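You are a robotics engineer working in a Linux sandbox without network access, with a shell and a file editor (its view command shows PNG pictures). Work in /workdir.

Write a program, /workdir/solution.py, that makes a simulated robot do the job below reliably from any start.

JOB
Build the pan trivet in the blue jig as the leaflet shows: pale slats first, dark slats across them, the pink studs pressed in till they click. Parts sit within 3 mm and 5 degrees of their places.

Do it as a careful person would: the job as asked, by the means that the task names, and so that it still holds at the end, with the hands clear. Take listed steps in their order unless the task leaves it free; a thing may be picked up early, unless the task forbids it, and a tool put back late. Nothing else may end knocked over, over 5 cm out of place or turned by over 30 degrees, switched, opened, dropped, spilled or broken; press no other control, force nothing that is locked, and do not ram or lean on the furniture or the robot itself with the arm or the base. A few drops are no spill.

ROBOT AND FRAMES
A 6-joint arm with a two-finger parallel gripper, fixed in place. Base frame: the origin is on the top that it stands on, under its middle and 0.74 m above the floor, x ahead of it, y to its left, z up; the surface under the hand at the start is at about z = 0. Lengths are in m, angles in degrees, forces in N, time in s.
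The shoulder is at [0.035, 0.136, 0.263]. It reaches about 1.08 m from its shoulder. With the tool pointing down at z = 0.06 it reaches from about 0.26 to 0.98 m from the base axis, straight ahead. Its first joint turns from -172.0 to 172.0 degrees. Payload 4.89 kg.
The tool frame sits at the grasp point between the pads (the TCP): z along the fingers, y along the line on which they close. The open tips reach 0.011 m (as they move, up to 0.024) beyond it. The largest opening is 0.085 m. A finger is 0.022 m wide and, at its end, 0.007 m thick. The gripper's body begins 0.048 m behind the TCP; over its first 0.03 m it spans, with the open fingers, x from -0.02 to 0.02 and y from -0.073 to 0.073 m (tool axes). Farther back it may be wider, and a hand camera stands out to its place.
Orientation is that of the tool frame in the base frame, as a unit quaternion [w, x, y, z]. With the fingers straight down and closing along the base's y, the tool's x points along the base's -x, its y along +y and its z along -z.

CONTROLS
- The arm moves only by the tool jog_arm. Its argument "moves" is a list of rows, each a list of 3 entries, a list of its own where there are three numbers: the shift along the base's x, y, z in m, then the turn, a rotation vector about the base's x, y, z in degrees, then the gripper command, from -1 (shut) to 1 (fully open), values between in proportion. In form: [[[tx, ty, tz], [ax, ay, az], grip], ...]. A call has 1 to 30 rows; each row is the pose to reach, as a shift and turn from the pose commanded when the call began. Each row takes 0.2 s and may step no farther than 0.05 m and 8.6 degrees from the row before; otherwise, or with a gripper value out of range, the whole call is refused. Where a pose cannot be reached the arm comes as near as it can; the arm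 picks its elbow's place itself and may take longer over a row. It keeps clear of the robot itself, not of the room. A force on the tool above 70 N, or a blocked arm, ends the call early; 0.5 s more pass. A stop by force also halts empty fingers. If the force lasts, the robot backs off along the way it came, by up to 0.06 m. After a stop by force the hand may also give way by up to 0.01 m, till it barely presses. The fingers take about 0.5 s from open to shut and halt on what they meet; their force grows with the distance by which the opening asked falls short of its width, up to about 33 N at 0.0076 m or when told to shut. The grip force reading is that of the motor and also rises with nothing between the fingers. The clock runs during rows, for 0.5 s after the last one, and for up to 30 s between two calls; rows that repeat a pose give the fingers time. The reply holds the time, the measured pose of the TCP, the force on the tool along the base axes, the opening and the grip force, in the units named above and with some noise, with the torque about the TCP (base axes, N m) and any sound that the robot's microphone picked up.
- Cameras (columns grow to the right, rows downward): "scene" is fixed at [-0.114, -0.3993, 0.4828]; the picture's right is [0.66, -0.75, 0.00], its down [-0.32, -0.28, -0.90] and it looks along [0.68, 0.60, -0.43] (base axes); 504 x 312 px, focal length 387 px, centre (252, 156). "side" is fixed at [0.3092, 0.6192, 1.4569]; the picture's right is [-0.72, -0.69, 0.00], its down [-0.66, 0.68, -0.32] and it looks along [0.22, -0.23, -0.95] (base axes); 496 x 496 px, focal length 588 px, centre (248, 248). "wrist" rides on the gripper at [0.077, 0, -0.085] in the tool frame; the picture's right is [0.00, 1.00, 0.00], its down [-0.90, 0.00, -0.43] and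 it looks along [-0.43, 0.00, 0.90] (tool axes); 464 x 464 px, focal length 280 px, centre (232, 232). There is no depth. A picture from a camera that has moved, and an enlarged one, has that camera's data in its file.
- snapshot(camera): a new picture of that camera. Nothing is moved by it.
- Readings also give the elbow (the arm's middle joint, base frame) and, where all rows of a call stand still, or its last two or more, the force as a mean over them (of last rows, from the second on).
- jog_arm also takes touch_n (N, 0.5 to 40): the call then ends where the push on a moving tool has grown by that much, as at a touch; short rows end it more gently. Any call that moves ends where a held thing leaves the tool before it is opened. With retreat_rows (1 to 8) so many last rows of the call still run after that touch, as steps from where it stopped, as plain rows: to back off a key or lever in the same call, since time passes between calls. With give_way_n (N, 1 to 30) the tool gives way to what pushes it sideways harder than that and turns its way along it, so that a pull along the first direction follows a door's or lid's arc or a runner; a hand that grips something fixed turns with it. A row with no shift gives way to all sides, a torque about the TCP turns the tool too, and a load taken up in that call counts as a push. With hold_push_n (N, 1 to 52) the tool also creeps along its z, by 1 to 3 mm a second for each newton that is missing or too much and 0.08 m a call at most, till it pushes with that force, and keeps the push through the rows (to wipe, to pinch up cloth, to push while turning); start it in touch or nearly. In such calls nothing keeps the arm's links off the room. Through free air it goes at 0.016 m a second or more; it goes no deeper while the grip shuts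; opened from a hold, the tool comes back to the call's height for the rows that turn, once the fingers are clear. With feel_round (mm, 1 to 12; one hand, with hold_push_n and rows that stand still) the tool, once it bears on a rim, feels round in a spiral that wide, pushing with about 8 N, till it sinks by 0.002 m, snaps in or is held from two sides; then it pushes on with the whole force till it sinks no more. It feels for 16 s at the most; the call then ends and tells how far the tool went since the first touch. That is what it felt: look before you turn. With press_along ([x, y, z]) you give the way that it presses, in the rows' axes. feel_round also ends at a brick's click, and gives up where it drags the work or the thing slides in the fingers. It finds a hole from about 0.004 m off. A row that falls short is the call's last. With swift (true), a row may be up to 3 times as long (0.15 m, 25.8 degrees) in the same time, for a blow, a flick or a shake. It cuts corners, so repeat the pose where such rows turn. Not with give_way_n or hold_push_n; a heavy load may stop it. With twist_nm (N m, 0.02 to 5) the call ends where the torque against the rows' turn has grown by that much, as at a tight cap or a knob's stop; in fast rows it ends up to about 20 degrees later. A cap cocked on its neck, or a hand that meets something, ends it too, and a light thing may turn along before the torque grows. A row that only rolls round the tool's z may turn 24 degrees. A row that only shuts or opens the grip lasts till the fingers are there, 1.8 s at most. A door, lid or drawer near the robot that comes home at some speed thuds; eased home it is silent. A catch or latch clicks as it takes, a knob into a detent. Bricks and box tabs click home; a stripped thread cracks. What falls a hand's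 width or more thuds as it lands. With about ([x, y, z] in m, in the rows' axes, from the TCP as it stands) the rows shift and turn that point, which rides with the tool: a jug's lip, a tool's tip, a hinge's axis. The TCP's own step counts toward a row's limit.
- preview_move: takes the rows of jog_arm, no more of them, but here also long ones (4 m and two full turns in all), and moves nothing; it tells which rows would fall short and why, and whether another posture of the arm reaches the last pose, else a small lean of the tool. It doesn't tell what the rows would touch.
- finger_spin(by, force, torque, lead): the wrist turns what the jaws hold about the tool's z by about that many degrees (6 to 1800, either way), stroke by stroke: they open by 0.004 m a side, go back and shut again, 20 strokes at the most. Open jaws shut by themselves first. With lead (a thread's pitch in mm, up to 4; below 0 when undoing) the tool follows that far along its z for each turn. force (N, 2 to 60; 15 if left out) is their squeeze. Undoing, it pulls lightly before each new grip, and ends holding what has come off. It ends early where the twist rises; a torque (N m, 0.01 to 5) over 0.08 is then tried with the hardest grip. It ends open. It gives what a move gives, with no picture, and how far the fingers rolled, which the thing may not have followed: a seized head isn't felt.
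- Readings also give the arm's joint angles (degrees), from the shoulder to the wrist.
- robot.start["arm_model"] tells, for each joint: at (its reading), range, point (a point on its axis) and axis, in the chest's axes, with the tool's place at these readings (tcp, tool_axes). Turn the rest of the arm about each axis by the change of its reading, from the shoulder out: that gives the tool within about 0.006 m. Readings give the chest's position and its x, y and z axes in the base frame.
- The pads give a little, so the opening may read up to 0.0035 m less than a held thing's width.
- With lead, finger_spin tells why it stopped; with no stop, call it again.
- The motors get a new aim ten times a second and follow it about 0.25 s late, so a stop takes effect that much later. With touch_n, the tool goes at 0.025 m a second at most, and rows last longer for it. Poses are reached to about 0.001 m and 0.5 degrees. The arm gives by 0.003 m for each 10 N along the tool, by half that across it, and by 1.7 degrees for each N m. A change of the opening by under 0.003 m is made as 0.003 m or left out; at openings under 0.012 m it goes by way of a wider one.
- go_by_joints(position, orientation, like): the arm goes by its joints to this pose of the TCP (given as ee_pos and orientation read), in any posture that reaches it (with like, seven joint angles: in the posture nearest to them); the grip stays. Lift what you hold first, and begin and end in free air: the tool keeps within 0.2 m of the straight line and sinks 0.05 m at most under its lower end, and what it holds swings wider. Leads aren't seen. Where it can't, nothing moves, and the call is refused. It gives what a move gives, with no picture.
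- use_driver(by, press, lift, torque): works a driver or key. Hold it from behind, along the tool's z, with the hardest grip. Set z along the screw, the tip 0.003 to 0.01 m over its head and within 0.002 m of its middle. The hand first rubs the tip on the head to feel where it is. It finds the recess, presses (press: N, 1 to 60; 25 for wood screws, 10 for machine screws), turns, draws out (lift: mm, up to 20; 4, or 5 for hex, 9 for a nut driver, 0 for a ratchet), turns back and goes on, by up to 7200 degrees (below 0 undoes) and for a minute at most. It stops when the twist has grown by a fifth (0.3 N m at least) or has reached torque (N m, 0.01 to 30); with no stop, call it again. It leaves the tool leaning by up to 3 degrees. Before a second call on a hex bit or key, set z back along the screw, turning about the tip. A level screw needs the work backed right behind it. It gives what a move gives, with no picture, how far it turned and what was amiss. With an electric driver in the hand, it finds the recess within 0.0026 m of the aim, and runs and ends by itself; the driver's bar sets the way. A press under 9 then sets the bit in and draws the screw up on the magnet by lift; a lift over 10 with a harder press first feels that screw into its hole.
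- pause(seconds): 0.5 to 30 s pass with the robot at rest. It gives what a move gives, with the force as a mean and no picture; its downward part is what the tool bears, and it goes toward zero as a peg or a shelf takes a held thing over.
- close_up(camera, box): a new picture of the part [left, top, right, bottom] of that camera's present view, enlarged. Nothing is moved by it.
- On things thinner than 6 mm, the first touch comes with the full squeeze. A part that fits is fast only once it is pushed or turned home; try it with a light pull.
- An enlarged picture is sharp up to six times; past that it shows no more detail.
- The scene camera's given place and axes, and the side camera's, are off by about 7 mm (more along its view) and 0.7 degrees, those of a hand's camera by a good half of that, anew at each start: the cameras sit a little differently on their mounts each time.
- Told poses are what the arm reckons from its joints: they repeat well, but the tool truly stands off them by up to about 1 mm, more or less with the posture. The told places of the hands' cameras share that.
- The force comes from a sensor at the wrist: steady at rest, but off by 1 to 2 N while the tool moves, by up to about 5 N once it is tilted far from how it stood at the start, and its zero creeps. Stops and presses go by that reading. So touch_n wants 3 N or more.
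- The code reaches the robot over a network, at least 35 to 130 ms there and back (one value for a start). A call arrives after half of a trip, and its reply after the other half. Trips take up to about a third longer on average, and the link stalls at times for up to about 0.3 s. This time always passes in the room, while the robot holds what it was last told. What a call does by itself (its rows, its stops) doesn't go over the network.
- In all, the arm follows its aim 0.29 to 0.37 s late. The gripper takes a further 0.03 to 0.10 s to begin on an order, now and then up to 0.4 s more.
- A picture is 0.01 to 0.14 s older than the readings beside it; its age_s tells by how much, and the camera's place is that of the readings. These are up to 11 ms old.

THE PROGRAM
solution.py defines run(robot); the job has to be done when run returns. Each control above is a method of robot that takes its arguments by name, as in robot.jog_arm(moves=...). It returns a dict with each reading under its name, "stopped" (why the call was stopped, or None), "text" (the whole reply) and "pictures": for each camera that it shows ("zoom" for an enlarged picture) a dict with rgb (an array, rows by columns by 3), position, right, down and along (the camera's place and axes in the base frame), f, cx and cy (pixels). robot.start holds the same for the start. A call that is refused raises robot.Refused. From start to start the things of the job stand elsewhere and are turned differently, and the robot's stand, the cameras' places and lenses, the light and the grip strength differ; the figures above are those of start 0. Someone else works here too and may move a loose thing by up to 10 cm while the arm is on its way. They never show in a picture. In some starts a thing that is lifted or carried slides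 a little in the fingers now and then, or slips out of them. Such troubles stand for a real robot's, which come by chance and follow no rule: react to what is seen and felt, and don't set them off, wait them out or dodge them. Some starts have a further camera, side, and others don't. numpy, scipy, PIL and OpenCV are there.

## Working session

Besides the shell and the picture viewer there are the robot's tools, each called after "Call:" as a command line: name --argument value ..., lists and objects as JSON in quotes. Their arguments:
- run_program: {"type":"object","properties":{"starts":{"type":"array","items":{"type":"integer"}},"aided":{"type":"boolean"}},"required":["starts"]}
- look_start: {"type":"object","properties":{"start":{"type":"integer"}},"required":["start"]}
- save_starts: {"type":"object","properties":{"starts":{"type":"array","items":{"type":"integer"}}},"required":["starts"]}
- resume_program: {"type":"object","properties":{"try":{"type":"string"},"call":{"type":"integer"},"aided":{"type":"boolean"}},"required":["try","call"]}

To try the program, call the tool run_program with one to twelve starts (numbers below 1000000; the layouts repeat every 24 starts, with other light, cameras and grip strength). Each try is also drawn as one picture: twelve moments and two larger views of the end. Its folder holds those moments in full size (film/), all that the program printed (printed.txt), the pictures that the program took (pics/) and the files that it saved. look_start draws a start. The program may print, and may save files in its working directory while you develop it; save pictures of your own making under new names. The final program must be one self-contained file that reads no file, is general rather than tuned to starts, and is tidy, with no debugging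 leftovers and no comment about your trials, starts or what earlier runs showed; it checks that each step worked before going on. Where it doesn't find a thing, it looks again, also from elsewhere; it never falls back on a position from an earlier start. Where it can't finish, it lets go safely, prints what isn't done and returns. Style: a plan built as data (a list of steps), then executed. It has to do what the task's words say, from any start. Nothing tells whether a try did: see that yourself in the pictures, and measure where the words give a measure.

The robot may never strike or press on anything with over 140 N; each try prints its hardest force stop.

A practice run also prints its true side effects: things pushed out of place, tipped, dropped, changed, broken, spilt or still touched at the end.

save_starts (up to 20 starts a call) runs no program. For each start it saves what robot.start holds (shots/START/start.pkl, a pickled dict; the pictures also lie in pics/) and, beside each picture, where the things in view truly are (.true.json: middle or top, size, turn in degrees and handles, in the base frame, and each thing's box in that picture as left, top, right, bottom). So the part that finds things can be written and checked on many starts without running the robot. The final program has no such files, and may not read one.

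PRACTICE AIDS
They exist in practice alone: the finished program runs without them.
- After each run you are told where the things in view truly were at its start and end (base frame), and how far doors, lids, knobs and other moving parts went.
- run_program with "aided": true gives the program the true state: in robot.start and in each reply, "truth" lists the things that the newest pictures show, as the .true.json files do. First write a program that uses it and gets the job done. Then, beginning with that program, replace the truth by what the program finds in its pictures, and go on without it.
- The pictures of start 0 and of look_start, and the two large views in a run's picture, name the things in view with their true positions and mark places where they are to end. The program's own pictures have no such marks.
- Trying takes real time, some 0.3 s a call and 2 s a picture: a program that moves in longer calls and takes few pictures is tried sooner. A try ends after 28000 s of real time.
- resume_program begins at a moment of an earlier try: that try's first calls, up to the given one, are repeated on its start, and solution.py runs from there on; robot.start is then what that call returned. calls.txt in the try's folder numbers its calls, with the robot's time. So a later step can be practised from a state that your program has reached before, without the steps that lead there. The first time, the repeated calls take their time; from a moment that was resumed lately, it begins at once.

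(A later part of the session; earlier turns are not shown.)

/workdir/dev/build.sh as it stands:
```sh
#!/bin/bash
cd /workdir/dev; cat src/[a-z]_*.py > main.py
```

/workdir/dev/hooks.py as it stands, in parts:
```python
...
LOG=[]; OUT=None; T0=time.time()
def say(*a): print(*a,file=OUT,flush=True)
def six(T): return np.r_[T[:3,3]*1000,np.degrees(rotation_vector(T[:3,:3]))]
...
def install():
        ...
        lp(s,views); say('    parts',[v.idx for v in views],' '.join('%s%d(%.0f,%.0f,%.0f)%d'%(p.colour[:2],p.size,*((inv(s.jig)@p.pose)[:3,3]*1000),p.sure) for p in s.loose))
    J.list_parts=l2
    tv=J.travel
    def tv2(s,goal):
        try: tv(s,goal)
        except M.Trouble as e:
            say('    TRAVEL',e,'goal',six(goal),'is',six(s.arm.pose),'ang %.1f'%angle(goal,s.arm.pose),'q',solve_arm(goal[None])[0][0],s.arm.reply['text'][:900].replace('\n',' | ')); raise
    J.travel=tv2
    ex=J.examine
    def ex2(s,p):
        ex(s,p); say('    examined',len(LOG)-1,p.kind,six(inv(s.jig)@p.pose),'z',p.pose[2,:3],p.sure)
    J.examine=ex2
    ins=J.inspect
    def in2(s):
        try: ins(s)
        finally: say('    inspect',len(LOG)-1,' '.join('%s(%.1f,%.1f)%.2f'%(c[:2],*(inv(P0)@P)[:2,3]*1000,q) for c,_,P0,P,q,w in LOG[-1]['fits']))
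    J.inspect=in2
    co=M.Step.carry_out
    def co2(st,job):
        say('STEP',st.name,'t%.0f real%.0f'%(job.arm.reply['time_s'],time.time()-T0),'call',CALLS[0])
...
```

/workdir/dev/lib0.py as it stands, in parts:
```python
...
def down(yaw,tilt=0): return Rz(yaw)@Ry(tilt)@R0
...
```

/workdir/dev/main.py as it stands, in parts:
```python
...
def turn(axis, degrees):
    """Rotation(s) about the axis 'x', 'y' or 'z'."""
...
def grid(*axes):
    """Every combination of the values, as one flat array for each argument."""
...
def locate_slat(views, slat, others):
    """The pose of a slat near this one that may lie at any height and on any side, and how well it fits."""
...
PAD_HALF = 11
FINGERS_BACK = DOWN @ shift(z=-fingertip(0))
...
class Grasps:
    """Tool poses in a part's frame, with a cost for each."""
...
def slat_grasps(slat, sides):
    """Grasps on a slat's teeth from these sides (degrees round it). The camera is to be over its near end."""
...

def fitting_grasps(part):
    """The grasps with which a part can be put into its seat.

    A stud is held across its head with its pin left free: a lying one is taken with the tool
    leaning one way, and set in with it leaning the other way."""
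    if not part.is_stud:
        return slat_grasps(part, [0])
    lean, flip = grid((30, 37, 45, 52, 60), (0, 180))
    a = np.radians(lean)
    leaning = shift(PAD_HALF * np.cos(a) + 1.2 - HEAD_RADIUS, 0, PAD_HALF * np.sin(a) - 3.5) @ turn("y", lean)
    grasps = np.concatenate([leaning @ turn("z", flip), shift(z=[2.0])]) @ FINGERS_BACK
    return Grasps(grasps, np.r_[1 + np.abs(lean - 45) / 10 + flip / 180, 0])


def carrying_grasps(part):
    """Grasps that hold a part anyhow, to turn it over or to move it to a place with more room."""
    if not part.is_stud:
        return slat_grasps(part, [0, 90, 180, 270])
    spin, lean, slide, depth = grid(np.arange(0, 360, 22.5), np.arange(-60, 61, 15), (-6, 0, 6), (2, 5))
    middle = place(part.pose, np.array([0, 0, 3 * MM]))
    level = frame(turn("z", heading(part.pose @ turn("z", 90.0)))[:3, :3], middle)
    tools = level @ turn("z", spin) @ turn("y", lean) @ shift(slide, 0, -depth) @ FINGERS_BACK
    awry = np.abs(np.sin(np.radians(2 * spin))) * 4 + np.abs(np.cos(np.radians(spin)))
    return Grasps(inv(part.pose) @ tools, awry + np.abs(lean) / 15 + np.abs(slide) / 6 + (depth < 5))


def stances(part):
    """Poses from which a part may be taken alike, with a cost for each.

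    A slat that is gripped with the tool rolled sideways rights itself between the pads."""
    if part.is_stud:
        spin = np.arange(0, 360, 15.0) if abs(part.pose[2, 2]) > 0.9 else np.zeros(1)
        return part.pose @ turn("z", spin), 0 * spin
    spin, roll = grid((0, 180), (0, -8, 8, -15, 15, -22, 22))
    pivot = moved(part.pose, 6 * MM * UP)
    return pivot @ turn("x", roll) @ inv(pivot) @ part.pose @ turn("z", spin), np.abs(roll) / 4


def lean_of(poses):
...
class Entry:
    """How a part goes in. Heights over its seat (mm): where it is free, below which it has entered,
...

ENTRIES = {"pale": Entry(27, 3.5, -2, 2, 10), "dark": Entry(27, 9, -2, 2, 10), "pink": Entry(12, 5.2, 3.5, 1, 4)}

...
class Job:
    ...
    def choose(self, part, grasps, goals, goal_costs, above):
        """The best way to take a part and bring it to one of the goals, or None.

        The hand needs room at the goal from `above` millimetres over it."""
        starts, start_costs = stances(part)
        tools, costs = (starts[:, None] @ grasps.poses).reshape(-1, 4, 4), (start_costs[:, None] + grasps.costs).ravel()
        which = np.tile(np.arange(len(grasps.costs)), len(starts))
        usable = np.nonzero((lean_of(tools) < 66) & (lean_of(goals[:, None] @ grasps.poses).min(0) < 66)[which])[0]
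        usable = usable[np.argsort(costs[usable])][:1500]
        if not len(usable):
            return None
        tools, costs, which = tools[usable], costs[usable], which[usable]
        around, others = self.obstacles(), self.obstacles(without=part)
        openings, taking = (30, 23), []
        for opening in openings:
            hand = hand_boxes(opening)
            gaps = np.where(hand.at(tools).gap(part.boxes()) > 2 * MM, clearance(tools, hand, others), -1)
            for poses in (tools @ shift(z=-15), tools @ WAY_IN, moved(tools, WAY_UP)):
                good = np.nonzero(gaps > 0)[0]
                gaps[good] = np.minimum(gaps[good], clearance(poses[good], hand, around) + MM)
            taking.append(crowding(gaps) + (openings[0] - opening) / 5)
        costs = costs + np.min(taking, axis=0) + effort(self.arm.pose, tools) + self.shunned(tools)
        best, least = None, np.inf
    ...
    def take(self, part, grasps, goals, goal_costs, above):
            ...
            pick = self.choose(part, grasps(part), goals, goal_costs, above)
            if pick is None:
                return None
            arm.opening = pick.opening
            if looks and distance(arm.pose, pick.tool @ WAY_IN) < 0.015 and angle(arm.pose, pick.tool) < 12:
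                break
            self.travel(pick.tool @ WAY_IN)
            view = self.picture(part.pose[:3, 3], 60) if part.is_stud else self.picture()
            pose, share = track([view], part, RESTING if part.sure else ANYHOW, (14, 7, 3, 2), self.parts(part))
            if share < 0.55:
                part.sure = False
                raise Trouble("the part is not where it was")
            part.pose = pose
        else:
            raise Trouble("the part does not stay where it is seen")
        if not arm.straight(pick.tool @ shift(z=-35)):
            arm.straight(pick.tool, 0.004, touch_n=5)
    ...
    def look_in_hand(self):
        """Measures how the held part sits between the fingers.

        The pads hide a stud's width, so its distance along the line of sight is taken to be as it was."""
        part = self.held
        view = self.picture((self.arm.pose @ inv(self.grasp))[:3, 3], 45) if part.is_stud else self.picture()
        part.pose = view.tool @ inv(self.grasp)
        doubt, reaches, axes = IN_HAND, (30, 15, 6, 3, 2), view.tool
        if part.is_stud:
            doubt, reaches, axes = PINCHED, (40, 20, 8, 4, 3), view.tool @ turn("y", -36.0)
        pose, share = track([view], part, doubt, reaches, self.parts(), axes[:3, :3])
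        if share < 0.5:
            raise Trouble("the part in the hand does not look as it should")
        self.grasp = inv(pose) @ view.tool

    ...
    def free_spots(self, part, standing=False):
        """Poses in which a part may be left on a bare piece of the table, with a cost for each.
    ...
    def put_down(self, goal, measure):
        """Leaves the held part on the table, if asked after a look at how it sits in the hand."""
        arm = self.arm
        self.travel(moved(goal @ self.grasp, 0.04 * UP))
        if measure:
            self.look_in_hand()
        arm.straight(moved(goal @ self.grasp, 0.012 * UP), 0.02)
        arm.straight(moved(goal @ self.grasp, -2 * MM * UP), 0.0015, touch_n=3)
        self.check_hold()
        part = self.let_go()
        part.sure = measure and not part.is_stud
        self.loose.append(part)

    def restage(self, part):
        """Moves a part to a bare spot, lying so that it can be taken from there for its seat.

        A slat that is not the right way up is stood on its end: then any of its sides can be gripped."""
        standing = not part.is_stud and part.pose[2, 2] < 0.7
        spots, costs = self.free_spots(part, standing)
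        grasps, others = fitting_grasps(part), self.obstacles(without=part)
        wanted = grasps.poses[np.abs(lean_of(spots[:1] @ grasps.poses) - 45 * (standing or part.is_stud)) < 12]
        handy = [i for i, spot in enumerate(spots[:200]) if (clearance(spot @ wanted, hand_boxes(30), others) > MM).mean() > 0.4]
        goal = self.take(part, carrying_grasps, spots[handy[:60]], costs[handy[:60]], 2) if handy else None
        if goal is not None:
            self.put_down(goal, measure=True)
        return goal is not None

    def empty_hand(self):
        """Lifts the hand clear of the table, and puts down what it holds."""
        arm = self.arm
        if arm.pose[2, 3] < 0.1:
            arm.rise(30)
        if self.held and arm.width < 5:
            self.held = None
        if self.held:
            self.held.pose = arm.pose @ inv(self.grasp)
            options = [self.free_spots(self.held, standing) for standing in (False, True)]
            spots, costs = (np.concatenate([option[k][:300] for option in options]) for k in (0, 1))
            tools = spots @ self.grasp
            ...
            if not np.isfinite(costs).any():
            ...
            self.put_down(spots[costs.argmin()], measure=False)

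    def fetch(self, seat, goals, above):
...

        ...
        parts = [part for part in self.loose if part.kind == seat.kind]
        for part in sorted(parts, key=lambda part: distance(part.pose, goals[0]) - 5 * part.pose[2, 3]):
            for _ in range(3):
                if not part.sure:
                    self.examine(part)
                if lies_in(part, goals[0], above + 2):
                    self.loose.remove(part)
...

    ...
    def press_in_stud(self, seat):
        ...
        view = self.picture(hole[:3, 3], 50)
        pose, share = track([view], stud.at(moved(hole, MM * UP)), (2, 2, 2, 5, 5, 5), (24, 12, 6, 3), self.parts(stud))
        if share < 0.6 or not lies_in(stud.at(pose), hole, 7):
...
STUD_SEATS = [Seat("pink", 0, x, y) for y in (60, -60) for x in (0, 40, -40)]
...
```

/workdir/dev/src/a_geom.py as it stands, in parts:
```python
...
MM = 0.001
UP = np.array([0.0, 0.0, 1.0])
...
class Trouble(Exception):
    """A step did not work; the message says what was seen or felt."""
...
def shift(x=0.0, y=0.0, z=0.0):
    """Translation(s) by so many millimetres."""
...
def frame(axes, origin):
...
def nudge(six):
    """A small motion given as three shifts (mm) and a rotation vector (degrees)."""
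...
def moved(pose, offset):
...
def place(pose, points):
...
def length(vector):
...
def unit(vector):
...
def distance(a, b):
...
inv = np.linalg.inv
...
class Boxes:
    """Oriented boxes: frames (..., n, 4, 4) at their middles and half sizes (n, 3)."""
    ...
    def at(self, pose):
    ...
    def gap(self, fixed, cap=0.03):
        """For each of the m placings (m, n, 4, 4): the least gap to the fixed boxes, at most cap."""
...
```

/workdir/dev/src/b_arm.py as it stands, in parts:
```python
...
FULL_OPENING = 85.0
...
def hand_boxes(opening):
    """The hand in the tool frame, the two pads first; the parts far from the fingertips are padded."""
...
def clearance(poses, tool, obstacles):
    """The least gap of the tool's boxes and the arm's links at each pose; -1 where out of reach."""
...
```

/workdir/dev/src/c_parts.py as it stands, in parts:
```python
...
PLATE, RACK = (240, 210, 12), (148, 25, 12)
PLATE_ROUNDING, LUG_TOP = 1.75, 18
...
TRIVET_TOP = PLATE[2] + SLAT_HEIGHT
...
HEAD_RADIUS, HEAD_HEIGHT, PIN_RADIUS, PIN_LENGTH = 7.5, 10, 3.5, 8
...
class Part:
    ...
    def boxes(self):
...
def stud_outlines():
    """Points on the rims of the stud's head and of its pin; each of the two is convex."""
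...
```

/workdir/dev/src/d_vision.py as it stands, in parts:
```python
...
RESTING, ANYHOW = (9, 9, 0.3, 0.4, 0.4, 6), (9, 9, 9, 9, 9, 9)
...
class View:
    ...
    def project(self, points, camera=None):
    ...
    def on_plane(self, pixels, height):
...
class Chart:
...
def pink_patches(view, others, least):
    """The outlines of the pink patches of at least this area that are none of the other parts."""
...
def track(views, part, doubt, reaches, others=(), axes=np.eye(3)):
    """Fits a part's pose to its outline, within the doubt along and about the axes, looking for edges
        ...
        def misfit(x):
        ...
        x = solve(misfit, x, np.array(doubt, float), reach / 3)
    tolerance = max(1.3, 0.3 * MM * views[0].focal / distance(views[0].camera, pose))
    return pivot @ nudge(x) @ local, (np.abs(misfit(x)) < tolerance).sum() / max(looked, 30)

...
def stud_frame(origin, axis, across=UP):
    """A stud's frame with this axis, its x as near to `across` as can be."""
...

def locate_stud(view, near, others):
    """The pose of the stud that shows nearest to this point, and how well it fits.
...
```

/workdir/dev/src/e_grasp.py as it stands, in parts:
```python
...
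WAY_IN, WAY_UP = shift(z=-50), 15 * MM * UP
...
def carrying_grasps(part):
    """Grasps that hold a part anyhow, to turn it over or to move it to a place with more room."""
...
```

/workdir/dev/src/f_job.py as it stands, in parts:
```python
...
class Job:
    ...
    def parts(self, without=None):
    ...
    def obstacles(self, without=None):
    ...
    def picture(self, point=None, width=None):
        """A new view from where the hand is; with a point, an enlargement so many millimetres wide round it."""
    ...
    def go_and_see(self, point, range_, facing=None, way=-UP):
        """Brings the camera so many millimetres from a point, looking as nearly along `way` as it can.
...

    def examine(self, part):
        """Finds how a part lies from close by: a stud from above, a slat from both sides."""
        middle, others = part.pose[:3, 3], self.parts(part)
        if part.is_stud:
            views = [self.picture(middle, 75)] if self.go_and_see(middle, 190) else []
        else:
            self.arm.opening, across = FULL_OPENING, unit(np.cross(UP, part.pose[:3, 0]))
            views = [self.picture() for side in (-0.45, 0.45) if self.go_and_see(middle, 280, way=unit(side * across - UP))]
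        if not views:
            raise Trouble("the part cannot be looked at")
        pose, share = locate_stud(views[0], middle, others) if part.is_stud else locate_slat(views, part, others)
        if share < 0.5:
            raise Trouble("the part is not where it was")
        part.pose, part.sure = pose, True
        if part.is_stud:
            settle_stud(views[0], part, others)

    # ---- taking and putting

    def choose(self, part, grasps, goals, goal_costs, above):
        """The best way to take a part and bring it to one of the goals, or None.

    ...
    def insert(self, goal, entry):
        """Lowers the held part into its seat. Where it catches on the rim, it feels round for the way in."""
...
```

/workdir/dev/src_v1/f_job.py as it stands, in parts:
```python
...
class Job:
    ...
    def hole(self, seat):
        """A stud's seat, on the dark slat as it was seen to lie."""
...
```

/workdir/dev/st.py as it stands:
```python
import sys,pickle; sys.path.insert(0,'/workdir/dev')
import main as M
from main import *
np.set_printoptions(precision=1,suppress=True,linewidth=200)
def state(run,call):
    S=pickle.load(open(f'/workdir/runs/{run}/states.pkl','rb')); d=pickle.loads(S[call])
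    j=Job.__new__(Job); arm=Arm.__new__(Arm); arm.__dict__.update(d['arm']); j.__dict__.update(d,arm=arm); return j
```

View /workdir/dev/a.png

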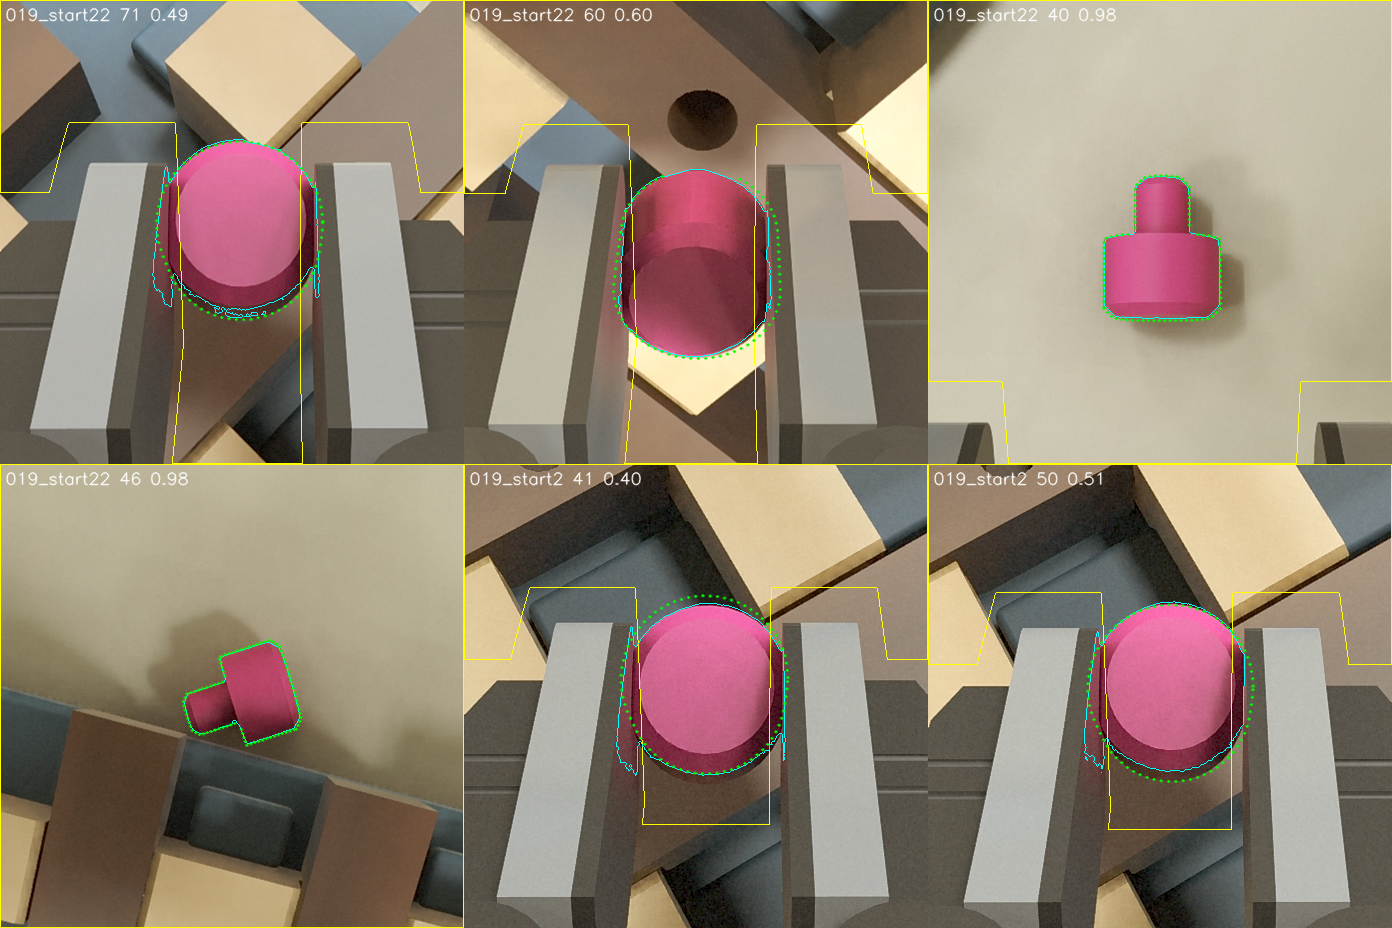

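```bash
cd /workdir && cat > dev/ed.py <<'E'
def sub(p,a,b,n=1):
    s=open(p).read(); assert s.count(a)>=1,(p,a); s=s.replace(a,b) if n==0 else s.replace(a,b,n); open(p,'w').write(s)
def between(p,a,b,new):
    s=open(p).read(); i=s.index(a); j=s.index(b,i+1) if b else len(s); open(p,'w').write(s[:i]+new+s[j:])
A,B,C,D,GR,F,G=['/workdir/dev/src/'+n for n in('a_geom.py','b_arm.py','c_parts.py','d_vision.py','e_grasp.py','f_job.py','g_plan.py')]
E
python3 - <<'E'
import sys; sys.path.insert(0,'dev')
from ed import *
sub(D,'''    tolerance = max(1.3, 0.3 * MM * views[0].focal / distance(views[0].camera, pose))
    return pivot @ nudge(x) @ local, (np.abs(misfit(x)) < tolerance).sum() / max(looked, 30)''','''    return pivot @ nudge(x) @ local, (np.abs(misfit(x)) < 0.65 * reaches[-1]).sum() / max(looked, 30)''')
between(D,'def locate_stud',None,'''def guess_stud(view, near, others):
    """The two likeliest poses of the stud that shows nearest to this point.

    Each trial direction of its axis is compared with the patch by its widths."""
    outlines = pink_patches(view, others, (4 * MM * view.focal / length(near - view.camera[:3, 3])) ** 2)
    if not outlines:
        return []
    outline = min(outlines, key=lambda o: length(o.mean(0) - view.project(near)))
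    camera = view.camera[:3, 3]
    ray = view.on_plane(outline.mean(0), camera[2] - 1) - camera
    ray = unit(ray) * length(near - camera)
    a = np.linspace(0, 2 * np.pi, 48, endpoint=False)
    ways = np.stack([np.cos(a), np.sin(a)])
    trials = stud_frame(camera + ray, np.r_[np.c_[ways.T, 0 * a], [UP, -UP]])
    middle = view.project(camera + ray)
    seen, ranked = ((outline - middle) @ ways).max(0), []
    for pose in trials:
        widths = ((view.project(place(pose, stud_outlines().reshape(-1, 3))) - middle) @ ways).max(0)
        terms = np.c_[widths, ways.T]
        scale, du, dv = fitted = np.linalg.lstsq(terms, seen, rcond=None)[0]
        across = view.camera[:3, :2] @ [du, dv] * (ray @ view.camera[:3, 2]) / view.focal
        ranked.append((np.abs(terms @ fitted - seen).mean(), frame(pose[:3, :3], camera + (ray + across) / scale)))
    return [pose for _, pose in sorted(ranked, key=lambda item: item[0])[:2]]


def locate_stud(views, stud, others):
    """The pose of a stud near this one, and how well it fits. Where no pin shows, it is taken to point down."""
    guesses = [pose for view in views for pose in guess_stud(view, stud.pose[:3, 3], others)]
    fits = [track(views, stud.at(pose), ANYHOW, (20, 8, 4, 3), others) for pose in guesses]
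    return max(fits, key=lambda fit: fit[1] + 0.04 * fit[0][2, 2], default=(stud.pose, 0.0))


def settle_stud(views, stud, others):
    """Sets a stud level or upright on what it seems to rest on. It is sure if it still fits like that."""
    axis = stud.pose[:3, 2]
    if abs(axis[2]) < 0.7:
        axis, height = unit(axis * [1, 1, 0]), HEAD_RADIUS
    else:
        axis, height = np.sign(axis[2]) * UP, HEAD_HEIGHT * (axis[2] < 0)
    heights = (np.array([0, PIN_LENGTH * (axis[2] > 0), PLATE[2], LUG_TOP, TRIVET_TOP]) + height) * MM
    origin = views[0].on_plane(views[0].project(stud.pose[:3, 3]), heights[np.abs(heights - stud.pose[2, 3]).argmin()])
    pose, share = track(views, stud.at(stud_frame(origin, axis)), RESTING, (8, 4, 3), others)
    stud.sure = share > 0.75
    if stud.sure:
        stud.pose = pose
    stud.pose = stud_frame(stud.pose[:3, 3], stud.pose[:3, 2])
''')
between(F,'    def examine(self','    # ---- taking','''    def examine(self, part):
        """Finds how a part lies from close by: a slat from both sides, a stud from above and,
        unless it plainly lies on the table, also from the side."""
        middle, others, views = part.pose[:3, 3], self.parts(part), []
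        across = unit(np.cross(UP, middle if part.is_stud else part.pose[:3, 0]))
        self.arm.opening = FULL_OPENING
        for side in (0, 0.9) if part.is_stud else (-0.45, 0.45):
            if self.go_and_see(middle, 190 if part.is_stud else 280, way=unit(side * across - UP)):
                views.append(self.picture(middle, 75) if part.is_stud else self.picture())
                if part.is_stud and settle_lying_stud(views, part, others):
                    return
        if not views:
            raise Trouble("the part cannot be looked at")
        pose, share = (locate_stud if part.is_stud else locate_slat)(views, part, others)
        if share < 0.5:
            raise Trouble("the part is not where it was")
        part.pose, part.sure = pose, True
        if part.is_stud:
            settle_stud(views, part, others)

''')
E
python3 - <<'E'
import sys; sys.path.insert(0,'/workdir/dev')
from st import *
j=state('019_start22',221)
p=[p for p in j.loose if abs((inv(j.jig)@p.pose)[0,3]+.026)<.01][0]; p.pose=j.jig@nudge(np.array([-26.2,112.2,7.6,-109.1,-31.6,-108.9])); p.sure=True
g=carrying_grasps(p); tools=p.pose@g.poses
hand=hand_boxes(30); O=j.obstacles(without=p)
gaps=clearance(tools,hand,O)
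print((inv(j.jig)@p.pose)[:3,2],(gaps>0).sum(),gaps.max())
for k in np.argsort(-gaps)[:8]:
    per=[hand.at(tools[k:k+1]).gap(Boxes(O.frames[[n]],O.halves[[n]]))[0] for n in range(len(O.halves))]
    print(gaps[k]*1000,np.argmin(per),O.halves[np.argmin(per)]*2000,(inv(j.jig)@tools[k])[:3,2],(inv(j.jig)@tools[k])[:3,1]*100,hand.at(tools[k:k+1]).gap(p.boxes())*1000,[clearance(P[None],hand,j.obstacles())*1000 for P in (tools[k]@shift(z=-15),tools[k]@WAY_IN,moved(tools[k],WAY_UP))])
E
```

```text
[ 0.8  0.5 -0. ] 0 -5.442931364480971e-05
-0.05442931364480971 4 [240. 210.  12.] [ 0.  -0.3 -1. ] [-98.5 -17.   -0. ] [3.5] [array([3.3]), array([24.3]), array([-0.5])]
-0.05442931364487563 4 [240. 210.  12.] [ 0.  -0.3 -1. ] [98.5 17.   0. ] [3.5] [array([3.3]), array([20.9]), array([-0.5])]
-0.29319017055378294 28 [210.  16.  22.] [ 0. -0. -1.] [-98.5 -17.   -0. ] [3.5] [array([-0.3]), array([22.2]), array([-0.3])]
-0.29319017055382457 28 [210.  16.  22.] [ 0. -0. -1.] [98.5 17.   0. ] [3.5] [array([-0.3]), array([22.2]), array([-0.3])]
-0.2931901705538662 28 [210.  16.  22.] [ 0. -0. -1.] [-98.5 -17.   -0. ] [3.5] [array([-0.3]), array([19.2]), array([-0.3])]
-0.29319017055390784 28 [210.  16.  22.] [ 0. -0. -1.] [98.5 17.   0. ] [3.5] [array([-0.3]), array([19.2]), array([-0.3])]
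-0.915426481891378 4 [240. 210.  12.] [ 0. -0. -1.] [-97.5  22.   -0. ] [4.7] [array([-0.8]), array([22.2]), array([-0.8])]
-0.915426481891404 4 [240. 210.  12.] [ 0. -0. -1.] [ 97.5 -22.    0. ] [4.7] [array([-0.8]), array([22.2]), array([-0.8])]
```

```bash
cd /workdir && python3 - <<'E'
import sys; sys.path.insert(0,'dev')
from ed import *
between(F,'    def examine(self','    # ---- taking','''    def examine_slat(self, slat):
        """Finds how a slat lies, from both its sides; tells whether it was found."""
        middle, across = slat.pose[:3, 3], unit(np.cross(UP, slat.pose[:3, 0]))
        self.arm.opening = FULL_OPENING
        views = [self.picture() for side in (-0.45, 0.45) if self.go_and_see(middle, 280, way=unit(side * across - UP))]
        if views:
            slat.pose, share = locate_slat(views, slat, self.parts(slat))
            slat.sure = share > 0.5
        return slat.sure

    def examine_stud(self, stud):
        """Finds how a stud lies, from above and, unless it plainly lies on the table, also from the side."""
        middle, others, views, share = stud.pose[:3, 3], self.parts(stud), [], 0.0
        for side in (0, 0.9):
            if self.go_and_see(middle, 190, way=unit(side * unit(np.cross(UP, middle)) - UP)):
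                views.append(self.picture(middle, 75))
                pose, share = locate_stud(views, stud, others)
                if share > 0.5:
                    stud.pose = pose
                    settle_stud(views, stud, others)
                if stud.sure and abs(stud.pose[2, 2]) < 0.1 and stud.pose[2, 3] < (HEAD_RADIUS + 2) * MM:
                    break
        return share > 0.5

''')
sub(F,'''        for part in sorted(parts, key=lambda part: distance(part.pose, goals[0]) - 5 * part.pose[2, 3]):
            for _ in range(3):
                if not part.sure:
                    self.examine(part)
''','''
        def bother(part):
            failures = sum(distance(part.pose, bad) < 0.03 for bad in self.failed)
            return distance(part.pose, goals[0]) - 5 * part.pose[2, 3] + 0.2 * failures

        for part in sorted(parts, key=bother):
            for _ in range(3):
                if not (part.sure or (self.examine_stud if part.is_stud else self.examine_slat)(part)):
                    self.failed.append(part.pose)
                    raise Trouble("the part is not where it was")
''')
sub(F,'(40, 20, 8, 4, 3), view.tool','(40, 20, 13), view.tool')
sub(F,'(14, 7, 3, 2), self.parts(part))','(14, 7, 4, 2 + 2 * part.is_stud), self.parts(part))')
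sub(F,'(24, 12, 6, 3), self.parts(stud)','(30, 14, 7, 5), self.parts(stud)')
sub(F,'''        usable = usable[np.argsort(costs[usable])][:1500]
''','''        usable = usable[hand_boxes(15).at(tools[usable]).gap(others) > 0.6 * MM]
''')
sub(F,'''        around, others = self.obstacles(), self.obstacles(without=part)
''','')
sub(F,'''        starts, start_costs = stances(part)
''','''        around, others = self.obstacles(), self.obstacles(without=part)
        starts, start_costs = stances(part)
''')
sub(F,'grasps, others = fitting_grasps(part), self.obstacles(without=part)','grasps, others = fitting_grasps(part.at(spots[0])), self.obstacles(without=part)')
sub(F,'"pink": Entry(12, 5.2, 3.5, 1, 4)','"pink": Entry(12, 5.4, 2.5, 1, 7)')
between(GR,'def fitting_grasps','def carrying_grasps','''def fitting_grasps(part):
    """The grasps with which a part can be put into its seat.

    A stud is held across its head with its pin left free. A lying one is taken with the tool
    leaning one way, and set in with it leaning the other way."""
    if not part.is_stud:
        return slat_grasps(part, [0])
    if part.pose[2, 2] > 0.9:
        spin, lean = grid(np.arange(0, 360, 15), (0, 15, 30))
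        tips = turn("z", spin) @ shift(-5.0 * (lean > 0), 0, 2 + PAD_HALF * np.sin(np.radians(lean)))
        return Grasps(tips @ turn("y", lean) @ FINGERS_BACK, lean / 8)
    lean, flip = grid((30, 37, 45, 52, 60), (0, 180))
    tips = shift(PAD_HALF * np.cos(np.radians(lean)) + 1.2 - HEAD_RADIUS, 0, PAD_HALF * np.sin(np.radians(lean)) - 3.5)
    return Grasps(tips @ turn("y", lean) @ turn("z", flip) @ FINGERS_BACK, np.abs(lean - 45) / 10)


''')
sub(GR,'grid(np.arange(0, 360, 22.5), np.arange(-60, 61, 15), (-6, 0, 6), (2, 5))','grid(np.arange(0, 360, 7.5), np.arange(-60, 61, 15), (-7, -4, 0, 4, 7), (2, 5))')
sub(GR,'''        spin = np.arange(0, 360, 15.0) if abs(part.pose[2, 2]) > 0.9 else np.zeros(1)
        return part.pose @ turn("z", spin), 0 * spin
''','''        return part.pose[None], np.zeros(1)
''')
sub('/workdir/dev/hooks.py','''    ex=J.examine
    def ex2(s,p):
        ex(s,p); say('    examined',len(LOG)-1,p.kind,six(inv(s.jig)@p.pose),'z',p.pose[2,:3],p.sure)
    J.examine=ex2''','''    def wrapex(ex):
        def ex2(s,p):
            r=ex(s,p); say('    examined',len(LOG)-1,p.kind,six(inv(s.jig)@p.pose),'z',p.pose[2,:3],p.sure,r); return r
        return ex2
    J.examine_stud=wrapex(J.examine_stud); J.examine_slat=wrapex(J.examine_slat)''')
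E
dev/build.sh; python3 - <<'E'
import sys,time; sys.path.insert(0,'/workdir/dev')
from st import *
def tryit(j,p):
    t=time.time(); hole=STUD_SEATS[0].pose(j.jig)
    k=j.choose(p,fitting_grasps(p),hole@turn('z',np.arange(0,360,15.)),0.0,7); print('fit',k and (lean_of(k.tool),k.opening,place(k.grasp,np.array([0,0,.0237]))*1000),'%.1f'%(time.time()-t))
    spots,costs=j.free_spots(p); t=time.time()
    grasps, others = fitting_grasps(p.at(spots[0])), j.obstacles(without=p)
    wanted = grasps.poses[np.abs(lean_of(spots[:1] @ grasps.poses) - 45) < 12]
    handy = [i for i, spot in enumerate(spots[:200]) if (clearance(spot @ wanted, hand_boxes(30), others) > MM).mean() > 0.4]
    k=j.choose(p,carrying_grasps(p),spots[handy[:60]],costs[handy[:60]],2); print('carry',len(handy),k and (lean_of(k.tool),k.opening,place(k.grasp,np.array([0,0,.0237]))*1000),'%.1f'%(time.time()-t))
j=state('019_start22',221)
p=[p for p in j.loose if abs((inv(j.jig)@p.pose)[0,3]+.026)<.01][0]; p.pose=j.jig@nudge(np.array([-26.2,112.2,7.6,-109.1,-31.6,-108.9])); p.sure=True; tryit(j,p)
p.pose=j.jig@shift(-200,20,10)@turn('x',180.); tryit(j,p)
p.pose=j.jig@shift(-200,20,8); tryit(j,p)
j=state('019_start2',272)
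p=[p for p in j.loose if abs((inv(j.jig)@p.pose)[0,3]+.26)<.01][0]; p.pose=j.jig@shift(-260,-100,12.5); tryit(j,p)
E
```

```text
fit None 0.0
carry 106 (np.float64(0.0), 30, array([-5. , -6.1,  6.5])) 1.2
fit None 0.0
carry 123 None 0.9
fit (np.float64(2.9328087869137223e-05), 30, array([0., 0., 2.])) 0.1
carry 123 None 1.3
fit (np.float64(14.999875608977087), 30, array([-5. ,  0. ,  4.8])) 0.1
carry 110 None 0.2
```

```bash
cd /workdir && python3 - <<'E'
import sys; sys.path.insert(0,'dev')
from ed import *
sub(F,'part.sure = measure and not part.is_stud','part.sure = measure')
between(F,'    def restage(self','    def empty_hand','''    def restage(self, part):
        """Moves a part to a bare spot, lying so that it can be taken from there for its seat.

        A slat that is not the right way up is stood on its end: then any of its sides can be gripped.
        A stud that stands on its head is let go a little over the table, which leaves room for the fingers."""
        standing = not part.is_stud and part.pose[2, 2] < 0.7
        spots, costs = self.free_spots(part, standing)
        grasps, others = fitting_grasps(part.at(spots[0])), self.obstacles(without=part)
        wanted = grasps.poses[np.abs(lean_of(spots[:1] @ grasps.poses) - 45 * (standing or part.is_stud)) < 12]
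        handy = [i for i, spot in enumerate(spots[:200])
                 if (clearance(spot @ wanted, hand_boxes(30), others) > MM).mean() > 0.4][:60]
        goals = moved(spots[handy], 8 * MM * UP * (part.is_stud and part.pose[2, 2] < -0.5))
        goal = self.take(part, carrying_grasps, goals, costs[handy], 2) if handy else None
        if goal is not None:
            self.put_down(goal, measure=not part.is_stud)
        return goal is not None

''')
E
dev/build.sh; python3 - <<'E'
import sys,time; sys.path.insert(0,'/workdir/dev')
from st import *
j=state('019_start22',221)
p=j.loose[3]; p.pose=j.jig@shift(-200,20,10)@turn('x',180.)
def take(part,gr,goals,costs,above):
    k=j.choose(part,gr(part),goals,costs,above); print(k and (lean_of(k.tool),lean_of(k.goal@k.grasp),k.opening,place(k.grasp,np.array([0,0,.0237]))*1000))
j.take=take; j.restage(p)
E
```

```text
(np.float64(45.000000000000014), np.float64(44.99999484848144), 30, array([-6.4, -0. , -0.5]))
```

Call:
run_program --starts '[22,2,3,4,7,8]'

```text
start 22: the program ran to its end; ended at 761 s after 384 calls; force stops 0; side effects: none; picture: runs/020_start22/film.png
truly, at the start (base frame, m): long pale slat middle [0.538, -0.003, 0.011], turned 41.0 degrees; short pale slat middle [0.439, -0.041, 0.011], turned 45.0 degrees; long pale slat middle [0.447, 0.06, 0.011], turned 43.0 degrees; long pale slat middle [0.395, 0.073, 0.011], turned 46.0 degrees; short pale slat middle [0.374, 0.17, 0.011], turned -130.0 degrees; short dark slat middle [0.702, -0.302, 0.011], turned 36.0 degrees; long dark slat middle [0.782, -0.315, 0.011], turned 47.0 degrees; long dark slat middle [0.832, -0.336, 0.011], turned 38.0 degrees; short dark slat middle [0.827, -0.41, 0.011], turned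 45.0 degrees; long dark slat middle [0.917, -0.378, 0.011], turned 43.0 degrees; silicone stud middle [0.164, 0.099, 0.008], turned 91.0 degrees; silicone stud middle [0.505, 0.035, 0.008], turned 15.0 degrees; silicone stud middle [0.53, -0.349, 0.008], turned 177.0 degrees; silicone stud middle [0.637, -0.024, 0.008], turned 174.0 degrees; silicone stud middle [0.704, -0.442, 0.013], turned -45.0 degrees; silicone stud middle [0.92, -0.457, 0.008], turned -40.0 degrees
truly, at the end (base frame, m): long pale slat middle [0.59, -0.187, 0.023], turned -45.0 degrees; short pale slat middle [0.647, -0.131, 0.023], turned -45.0 degrees; long pale slat middle [0.619, -0.159, 0.023], turned -45.0 degrees; long pale slat middle [0.562, -0.215, 0.023], turned -45.0 degrees; short pale slat middle [0.533, -0.244, 0.023], turned 135.0 degrees; short dark slat middle [0.647, -0.244, 0.023], turned 45.0 degrees; long dark slat middle [0.59, -0.187, 0.023], turned 45.0 degrees; long dark slat middle [0.619, -0.215, 0.023], turned 45.0 degrees; short dark slat middle [0.534, -0.131, 0.023], turned 45.0 degrees; long dark slat middle [0.562, -0.158, 0.023], turned 45.0 degrees; silicone stud middle [0.52, -0.201, 0.035], turned 34.0 degrees; silicone stud middle [0.604, -0.116, 0.035], turned 133.0 degrees; silicone stud middle [0.661, -0.173, 0.035], turned -137.0 degrees; silicone stud middle [0.633, -0.145, 0.035], turned 86.0 degrees; silicone stud middle [0.548, -0.23, 0.035], turned -77.0 degrees; silicone stud middle [0.576, -0.258, 0.035], turned -123.0 degrees
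lay the short pale slat at (0, -80): the part is not where it was
the trivet is built

start 2: the program ran to its end; ended at 698 s after 376 calls; force stops 0; side effects: none; picture: runs/020_start2/film.png
truly, at the start (base frame, m): long pale slat middle [0.497, -0.061, 0.011], turned 42.0 degrees; short pale slat middle [0.483, -0.012, 0.011], turned 42.0 degrees; long pale slat middle [0.422, 0.047, 0.011], turned 43.0 degrees; long pale slat middle [0.396, 0.078, 0.011], turned 45.0 degrees; short pale slat middle [0.301, 0.097, 0.011], turned 42.0 degrees; short dark slat middle [0.773, -0.213, 0.011], turned 35.0 degrees; long dark slat middle [0.804, -0.314, 0.011], turned 46.0 degrees; long dark slat middle [0.82, -0.347, 0.011], turned 45.0 degrees; short dark slat middle [0.822, -0.427, 0.011], turned 49.0 degrees; long dark slat middle [0.957, -0.405, 0.011], turned 53.0 degrees; silicone stud middle [0.336, -0.074, 0.013], turned -45.0 degrees; silicone stud middle [0.391, -0.215, 0.008], turned 60.0 degrees; silicone stud middle [0.447, -0.249, 0.008], turned 111.0 degrees; silicone stud middle [0.66, -0.466, 0.008], turned -60.0 degrees; silicone stud middle [0.806, -0.506, 0.008], turned 147.0 degrees; leaflet middle [0.709, 0.084, 0.133], turned -43.0 degrees
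truly, at the end (base frame, m): long pale slat middle [0.591, -0.188, 0.023], turned -45.0 degrees; short pale slat middle [0.647, -0.131, 0.023], turned -45.0 degrees; long pale slat middle [0.619, -0.159, 0.023], turned 135.0 degrees; long pale slat middle [0.562, -0.216, 0.023], turned -45.0 degrees; short pale slat middle [0.534, -0.244, 0.023], turned -45.0 degrees; short dark slat middle [0.647, -0.244, 0.023], turned 45.0 degrees; long dark slat middle [0.59, -0.188, 0.023], turned 45.0 degrees; long dark slat middle [0.618, -0.216, 0.023], turned 45.0 degrees; short dark slat middle [0.534, -0.131, 0.023], turned 45.0 degrees; long dark slat middle [0.563, -0.159, 0.023], turned 45.0 degrees; silicone stud middle [0.52, -0.202, 0.035], turned -138.0 degrees; silicone stud middle [0.605, -0.117, 0.035], turned -74.0 degrees; silicone stud middle [0.661, -0.174, 0.035], turned 101.0 degrees; silicone stud middle [0.633, -0.145, 0.035], turned -133.0 degrees; silicone stud middle [0.548, -0.23, 0.035], turned -139.0 degrees; silicone stud middle [0.576, -0.258, 0.035], turned -107.0 degrees
lay the long dark slat at (0, 0): the fingers did not close on the part
the trivet is built

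start 3: the program ran to its end; ended at 686 s after 363 calls; force stops 0; side effects: none; picture: runs/020_start3/film.png
truly, at the start (base frame, m): long pale slat middle [0.453, -0.172, 0.011], turned 50.0 degrees; short pale slat middle [0.463, -0.082, 0.011], turned 33.0 degrees; long pale slat middle [0.444, -0.029, 0.011], turned 43.0 degrees; long pale slat middle [0.415, 0.011, 0.011], turned 47.0 degrees; short pale slat middle [0.323, 0.01, 0.011], turned 26.0 degrees; short dark slat middle [0.746, -0.369, 0.011], turned 44.0 degrees; long dark slat middle [0.781, -0.388, 0.011], turned 43.0 degrees; long dark slat middle [0.827, -0.421, 0.011], turned 43.0 degrees; short dark slat middle [0.843, -0.464, 0.011], turned 40.0 degrees; long dark slat middle [0.92, -0.537, 0.011], turned 88.0 degrees; silicone stud middle [0.308, -0.209, 0.008], turned -109.0 degrees; silicone stud middle [0.336, -0.145, 0.013], turned -45.0 degrees; silicone stud middle [0.564, -0.064, 0.008], turned -38.0 degrees; silicone stud middle [0.522, -0.459, 0.008], turned 179.0 degrees; silicone stud middle [0.704, -0.513, 0.013], turned -45.0 degrees; silicone stud middle [0.813, -0.621, 0.008], turned -56.0 degrees
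truly, at the end (base frame, m): long pale slat middle [0.591, -0.258, 0.023], turned -45.0 degrees; short pale slat middle [0.647, -0.201, 0.023], turned -45.0 degrees; long pale slat middle [0.619, -0.23, 0.023], turned -45.0 degrees; long pale slat middle [0.562, -0.286, 0.023], turned -45.0 degrees; short pale slat middle [0.534, -0.314, 0.023], turned -45.0 degrees; short dark slat middle [0.647, -0.315, 0.023], turned 45.0 degrees; long dark slat middle [0.591, -0.258, 0.023], turned 45.0 degrees; long dark slat middle [0.619, -0.286, 0.023], turned 45.0 degrees; short dark slat middle [0.534, -0.202, 0.023], turned 45.0 degrees; long dark slat middle [0.562, -0.23, 0.023], turned 45.0 degrees; silicone stud middle [0.576, -0.329, 0.035], turned 116.0 degrees; silicone stud middle [0.605, -0.188, 0.035], turned -60.0 degrees; silicone stud middle [0.634, -0.215, 0.035], turned -137.0 degrees; silicone stud middle [0.549, -0.3, 0.035], turned -138.0 degrees; silicone stud middle [0.661, -0.244, 0.035], turned -43.0 degrees; silicone stud middle [0.52, -0.273, 0.035], turned 29.0 degrees
the trivet is built

start 4: the program ran to its end; ended at 340 s after 172 calls; force stops 0; side effects: none; picture: runs/020_start4/film.png
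truly, at the start (base frame, m): long pale slat middle [0.337, -0.226, 0.011], turned -9.0 degrees; short pale slat middle [0.295, -0.175, 0.011], turned 0.0 degrees; long pale slat middle [0.369, -0.132, 0.011], turned -6.0 degrees; long pale slat middle [0.384, 0.057, 0.011], turned -169.0 degrees; short pale slat middle [0.313, -0.017, 0.011], turned -4.0 degrees; short dark slat middle [0.372, -0.553, 0.011], turned 22.0 degrees; long dark slat middle [0.344, -0.636, 0.011], turned 5.0 degrees; long dark slat middle [0.356, -0.684, 0.011], turned 5.0 degrees; short dark slat middle [0.311, -0.746, 0.011], turned 16.0 degrees; long dark slat middle [0.245, -0.809, 0.011], turned 7.0 degrees; silicone stud middle [0.458, -0.056, 0.008], turned 43.0 degrees; silicone stud middle [0.446, -0.288, 0.008], turned 137.0 degrees; silicone stud middle [0.128, -0.543, 0.008], turned -119.0 degrees; silicone stud middle [0.185, -0.66, 0.013], turned -90.0 degrees; silicone stud middle [0.123, -0.731, 0.008], turned 73.0 degrees; leaflet middle [0.592, -0.421, 0.133], turned -95.0 degrees
truly, at the end (base frame, m): long pale slat middle [0.285, -0.4, 0.023], turned -90.0 degrees; short pale slat middle [0.306, -0.217, 0.008], turned -14.0 degrees; long pale slat middle [0.325, -0.4, 0.023], turned 91.0 degrees; long pale slat middle [0.245, -0.4, 0.023], turned -90.0 degrees; short pale slat middle [0.313, -0.017, 0.011], turned -4.0 degrees; short dark slat middle [0.372, -0.553, 0.011], turned 22.0 degrees; long dark slat middle [0.344, -0.636, 0.011], turned 5.0 degrees; long dark slat middle [0.356, -0.684, 0.011], turned 5.0 degrees; short dark slat middle [0.311, -0.746, 0.011], turned 16.0 degrees; long dark slat middle [0.245, -0.809, 0.011], turned 7.0 degrees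; silicone stud middle [0.458, -0.056, 0.008], turned 43.0 degrees; silicone stud middle [0.128, -0.543, 0.008], turned -119.0 degrees; silicone stud middle [0.185, -0.66, 0.013], turned -90.0 degrees; silicone stud middle [0.123, -0.731, 0.008], turned 73.0 degrees
lay the short pale slat at (0, 80): the part slipped out of the fingers
lay the short pale slat at (0, 80): the part is not where it was
lay the short pale slat at (0, 80): the part is not where it was
lay the short pale slat at (0, 80): the part is not where it was
lay the short pale slat at (0, 80): the part is not where it was
lay the short pale slat at (0, 80): the part is not where it was
not done: lay the short pale slat at (0, 80); lay the short pale slat at (0, -80); check the pale slats; lay the long dark slat at (0, 0); lay the long dark slat at (40, 0); lay the long dark slat at (-40, 0); lay the short dark slat at (80, 0); lay the short dark slat at (-80, 0); check the dark slats; press in the stud at (0, 60); press in the stud at (40, 60); press in the stud at (-40, 60); press in the stud at (0, -60); press in the stud at (40, -60); press in the stud at (-40, -60); check the trivet

start 7: the program ran to its end; ended at 671 s after 290 calls; force stops 0; side effects: none; picture: runs/020_start7/film.png
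truly, at the start (base frame, m): long pale slat middle [0.502, -0.028, 0.011], turned 45.0 degrees; short pale slat middle [0.524, 0.042, 0.011], turned 46.0 degrees; long pale slat middle [0.441, 0.054, 0.011], turned 50.0 degrees; long pale slat middle [0.396, 0.078, 0.011], turned 45.0 degrees; short pale slat middle [0.213, 0.058, 0.011], turned -145.0 degrees; short dark slat middle [0.75, -0.255, 0.011], turned 40.0 degrees; long dark slat middle [0.774, -0.321, 0.011], turned 39.0 degrees; long dark slat middle [0.817, -0.364, 0.011], turned 42.0 degrees; short dark slat middle [0.837, -0.399, 0.011], turned 43.0 degrees; long dark slat middle [0.865, -0.431, 0.011], turned 42.0 degrees; silicone stud middle [0.254, -0.135, 0.008], turned 155.0 degrees; silicone stud middle [0.336, -0.074, 0.013], turned -45.0 degrees; silicone stud middle [0.628, 0.018, 0.008], turned -80.0 degrees; silicone stud middle [0.515, -0.313, 0.008], turned 151.0 degrees; silicone stud middle [0.588, -0.464, 0.008], turned 148.0 degrees; silicone stud middle [1.029, -0.358, 0.008], turned 134.0 degrees
truly, at the end (base frame, m): long pale slat middle [0.59, -0.188, 0.023], turned -45.0 degrees; short pale slat middle [0.647, -0.131, 0.023], turned -45.0 degrees; long pale slat middle [0.619, -0.159, 0.023], turned -45.0 degrees; long pale slat middle [0.563, -0.216, 0.023], turned -45.0 degrees; short pale slat middle [0.402, -0.32, 0.065], turned 45.0 degrees; short dark slat middle [0.75, -0.255, 0.011], turned 40.0 degrees; long dark slat middle [0.774, -0.321, 0.011], turned 39.0 degrees; long dark slat middle [0.817, -0.364, 0.011], turned 42.0 degrees; short dark slat middle [0.837, -0.399, 0.011], turned 43.0 degrees; long dark slat middle [0.865, -0.431, 0.011], turned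 42.0 degrees; silicone stud middle [0.254, -0.135, 0.008], turned 155.0 degrees; silicone stud middle [0.336, -0.074, 0.013], turned -45.0 degrees; silicone stud middle [0.628, 0.018, 0.008], turned -80.0 degrees; silicone stud middle [0.515, -0.313, 0.008], turned 151.0 degrees; silicone stud middle [0.588, -0.464, 0.008], turned 148.0 degrees; silicone stud middle [1.029, -0.358, 0.008], turned 134.0 degrees
lay the short pale slat at (0, -80): the part does not find its way into the seat
lay the short pale slat at (0, -80): no part for it is in sight
lay the short pale slat at (0, -80): no part for it is in sight
lay the short pale slat at (0, -80): no part for it is in sight
lay the short pale slat at (0, -80): no part for it is in sight
lay the short pale slat at (0, -80): no part for it is in sight
not done: lay the short pale slat at (0, -80); check the pale slats; lay the long dark slat at (0, 0); lay the long dark slat at (40, 0); lay the long dark slat at (-40, 0); lay the short dark slat at (80, 0); lay the short dark slat at (-80, 0); check the dark slats; press in the stud at (0, 60); press in the stud at (40, 60); press in the stud at (-40, 60); press in the stud at (0, -60); press in the stud at (40, -60); press in the stud at (-40, -60); check the trivet

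start 8: the program ran to its end; ended at 776 s after 421 calls; force stops 0; side effects: none; picture: runs/020_start8/film.png
truly, at the start (base frame, m): long pale slat middle [0.45, -0.351, 0.011], turned -6.0 degrees; short pale slat middle [0.288, -0.291, 0.011], turned 6.0 degrees; long pale slat middle [0.326, -0.233, 0.011], turned 4.0 degrees; long pale slat middle [0.339, -0.176, 0.011], turned 11.0 degrees; short pale slat middle [0.397, -0.102, 0.011], turned 8.0 degrees; short dark slat middle [0.389, -0.654, 0.011], turned 37.0 degrees; long dark slat middle [0.319, -0.729, 0.011], turned -1.0 degrees; long dark slat middle [0.351, -0.778, 0.011], turned 3.0 degrees; short dark slat middle [0.366, -0.841, 0.011], turned 1.0 degrees; long dark slat middle [0.285, -0.906, 0.011], turned 13.0 degrees; silicone stud middle [0.0, -0.247, 0.008], turned 100.0 degrees; silicone stud middle [0.185, -0.24, 0.013], turned -90.0 degrees; silicone stud middle [0.288, -0.368, 0.008], turned -74.0 degrees; silicone stud middle [0.225, -0.634, 0.008], turned -21.0 degrees; silicone stud middle [0.185, -0.76, 0.013], turned -90.0 degrees; silicone stud middle [0.071, -0.865, 0.008], turned 41.0 degrees
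truly, at the end (base frame, m): long pale slat middle [0.285, -0.5, 0.023], turned -90.0 degrees; short pale slat middle [0.365, -0.5, 0.023], turned 90.0 degrees; long pale slat middle [0.325, -0.5, 0.023], turned -90.0 degrees; long pale slat middle [0.245, -0.5, 0.023], turned 90.0 degrees; short pale slat middle [0.205, -0.5, 0.023], turned -90.0 degrees; short dark slat middle [0.285, -0.58, 0.023], turned 0.0 degrees; long dark slat middle [0.285, -0.5, 0.023], turned 0.0 degrees; long dark slat middle [0.285, -0.54, 0.023], turned 0.0 degrees; short dark slat middle [0.285, -0.42, 0.023], turned 0.0 degrees; long dark slat middle [0.285, -0.459, 0.023], turned 0.0 degrees; silicone stud middle [0.225, -0.459, 0.035], turned -13.0 degrees; silicone stud middle [0.345, -0.459, 0.035], turned -111.0 degrees; silicone stud middle [0.345, -0.5, 0.035], turned 147.0 degrees; silicone stud middle [0.345, -0.54, 0.035], turned 62.0 degrees; silicone stud middle [0.225, -0.5, 0.035], turned -120.0 degrees; silicone stud middle [0.225, -0.54, 0.035], turned 34.0 degrees
press in the stud at (-40, 60): the part does not stay where it is seen
the trivet is built
```

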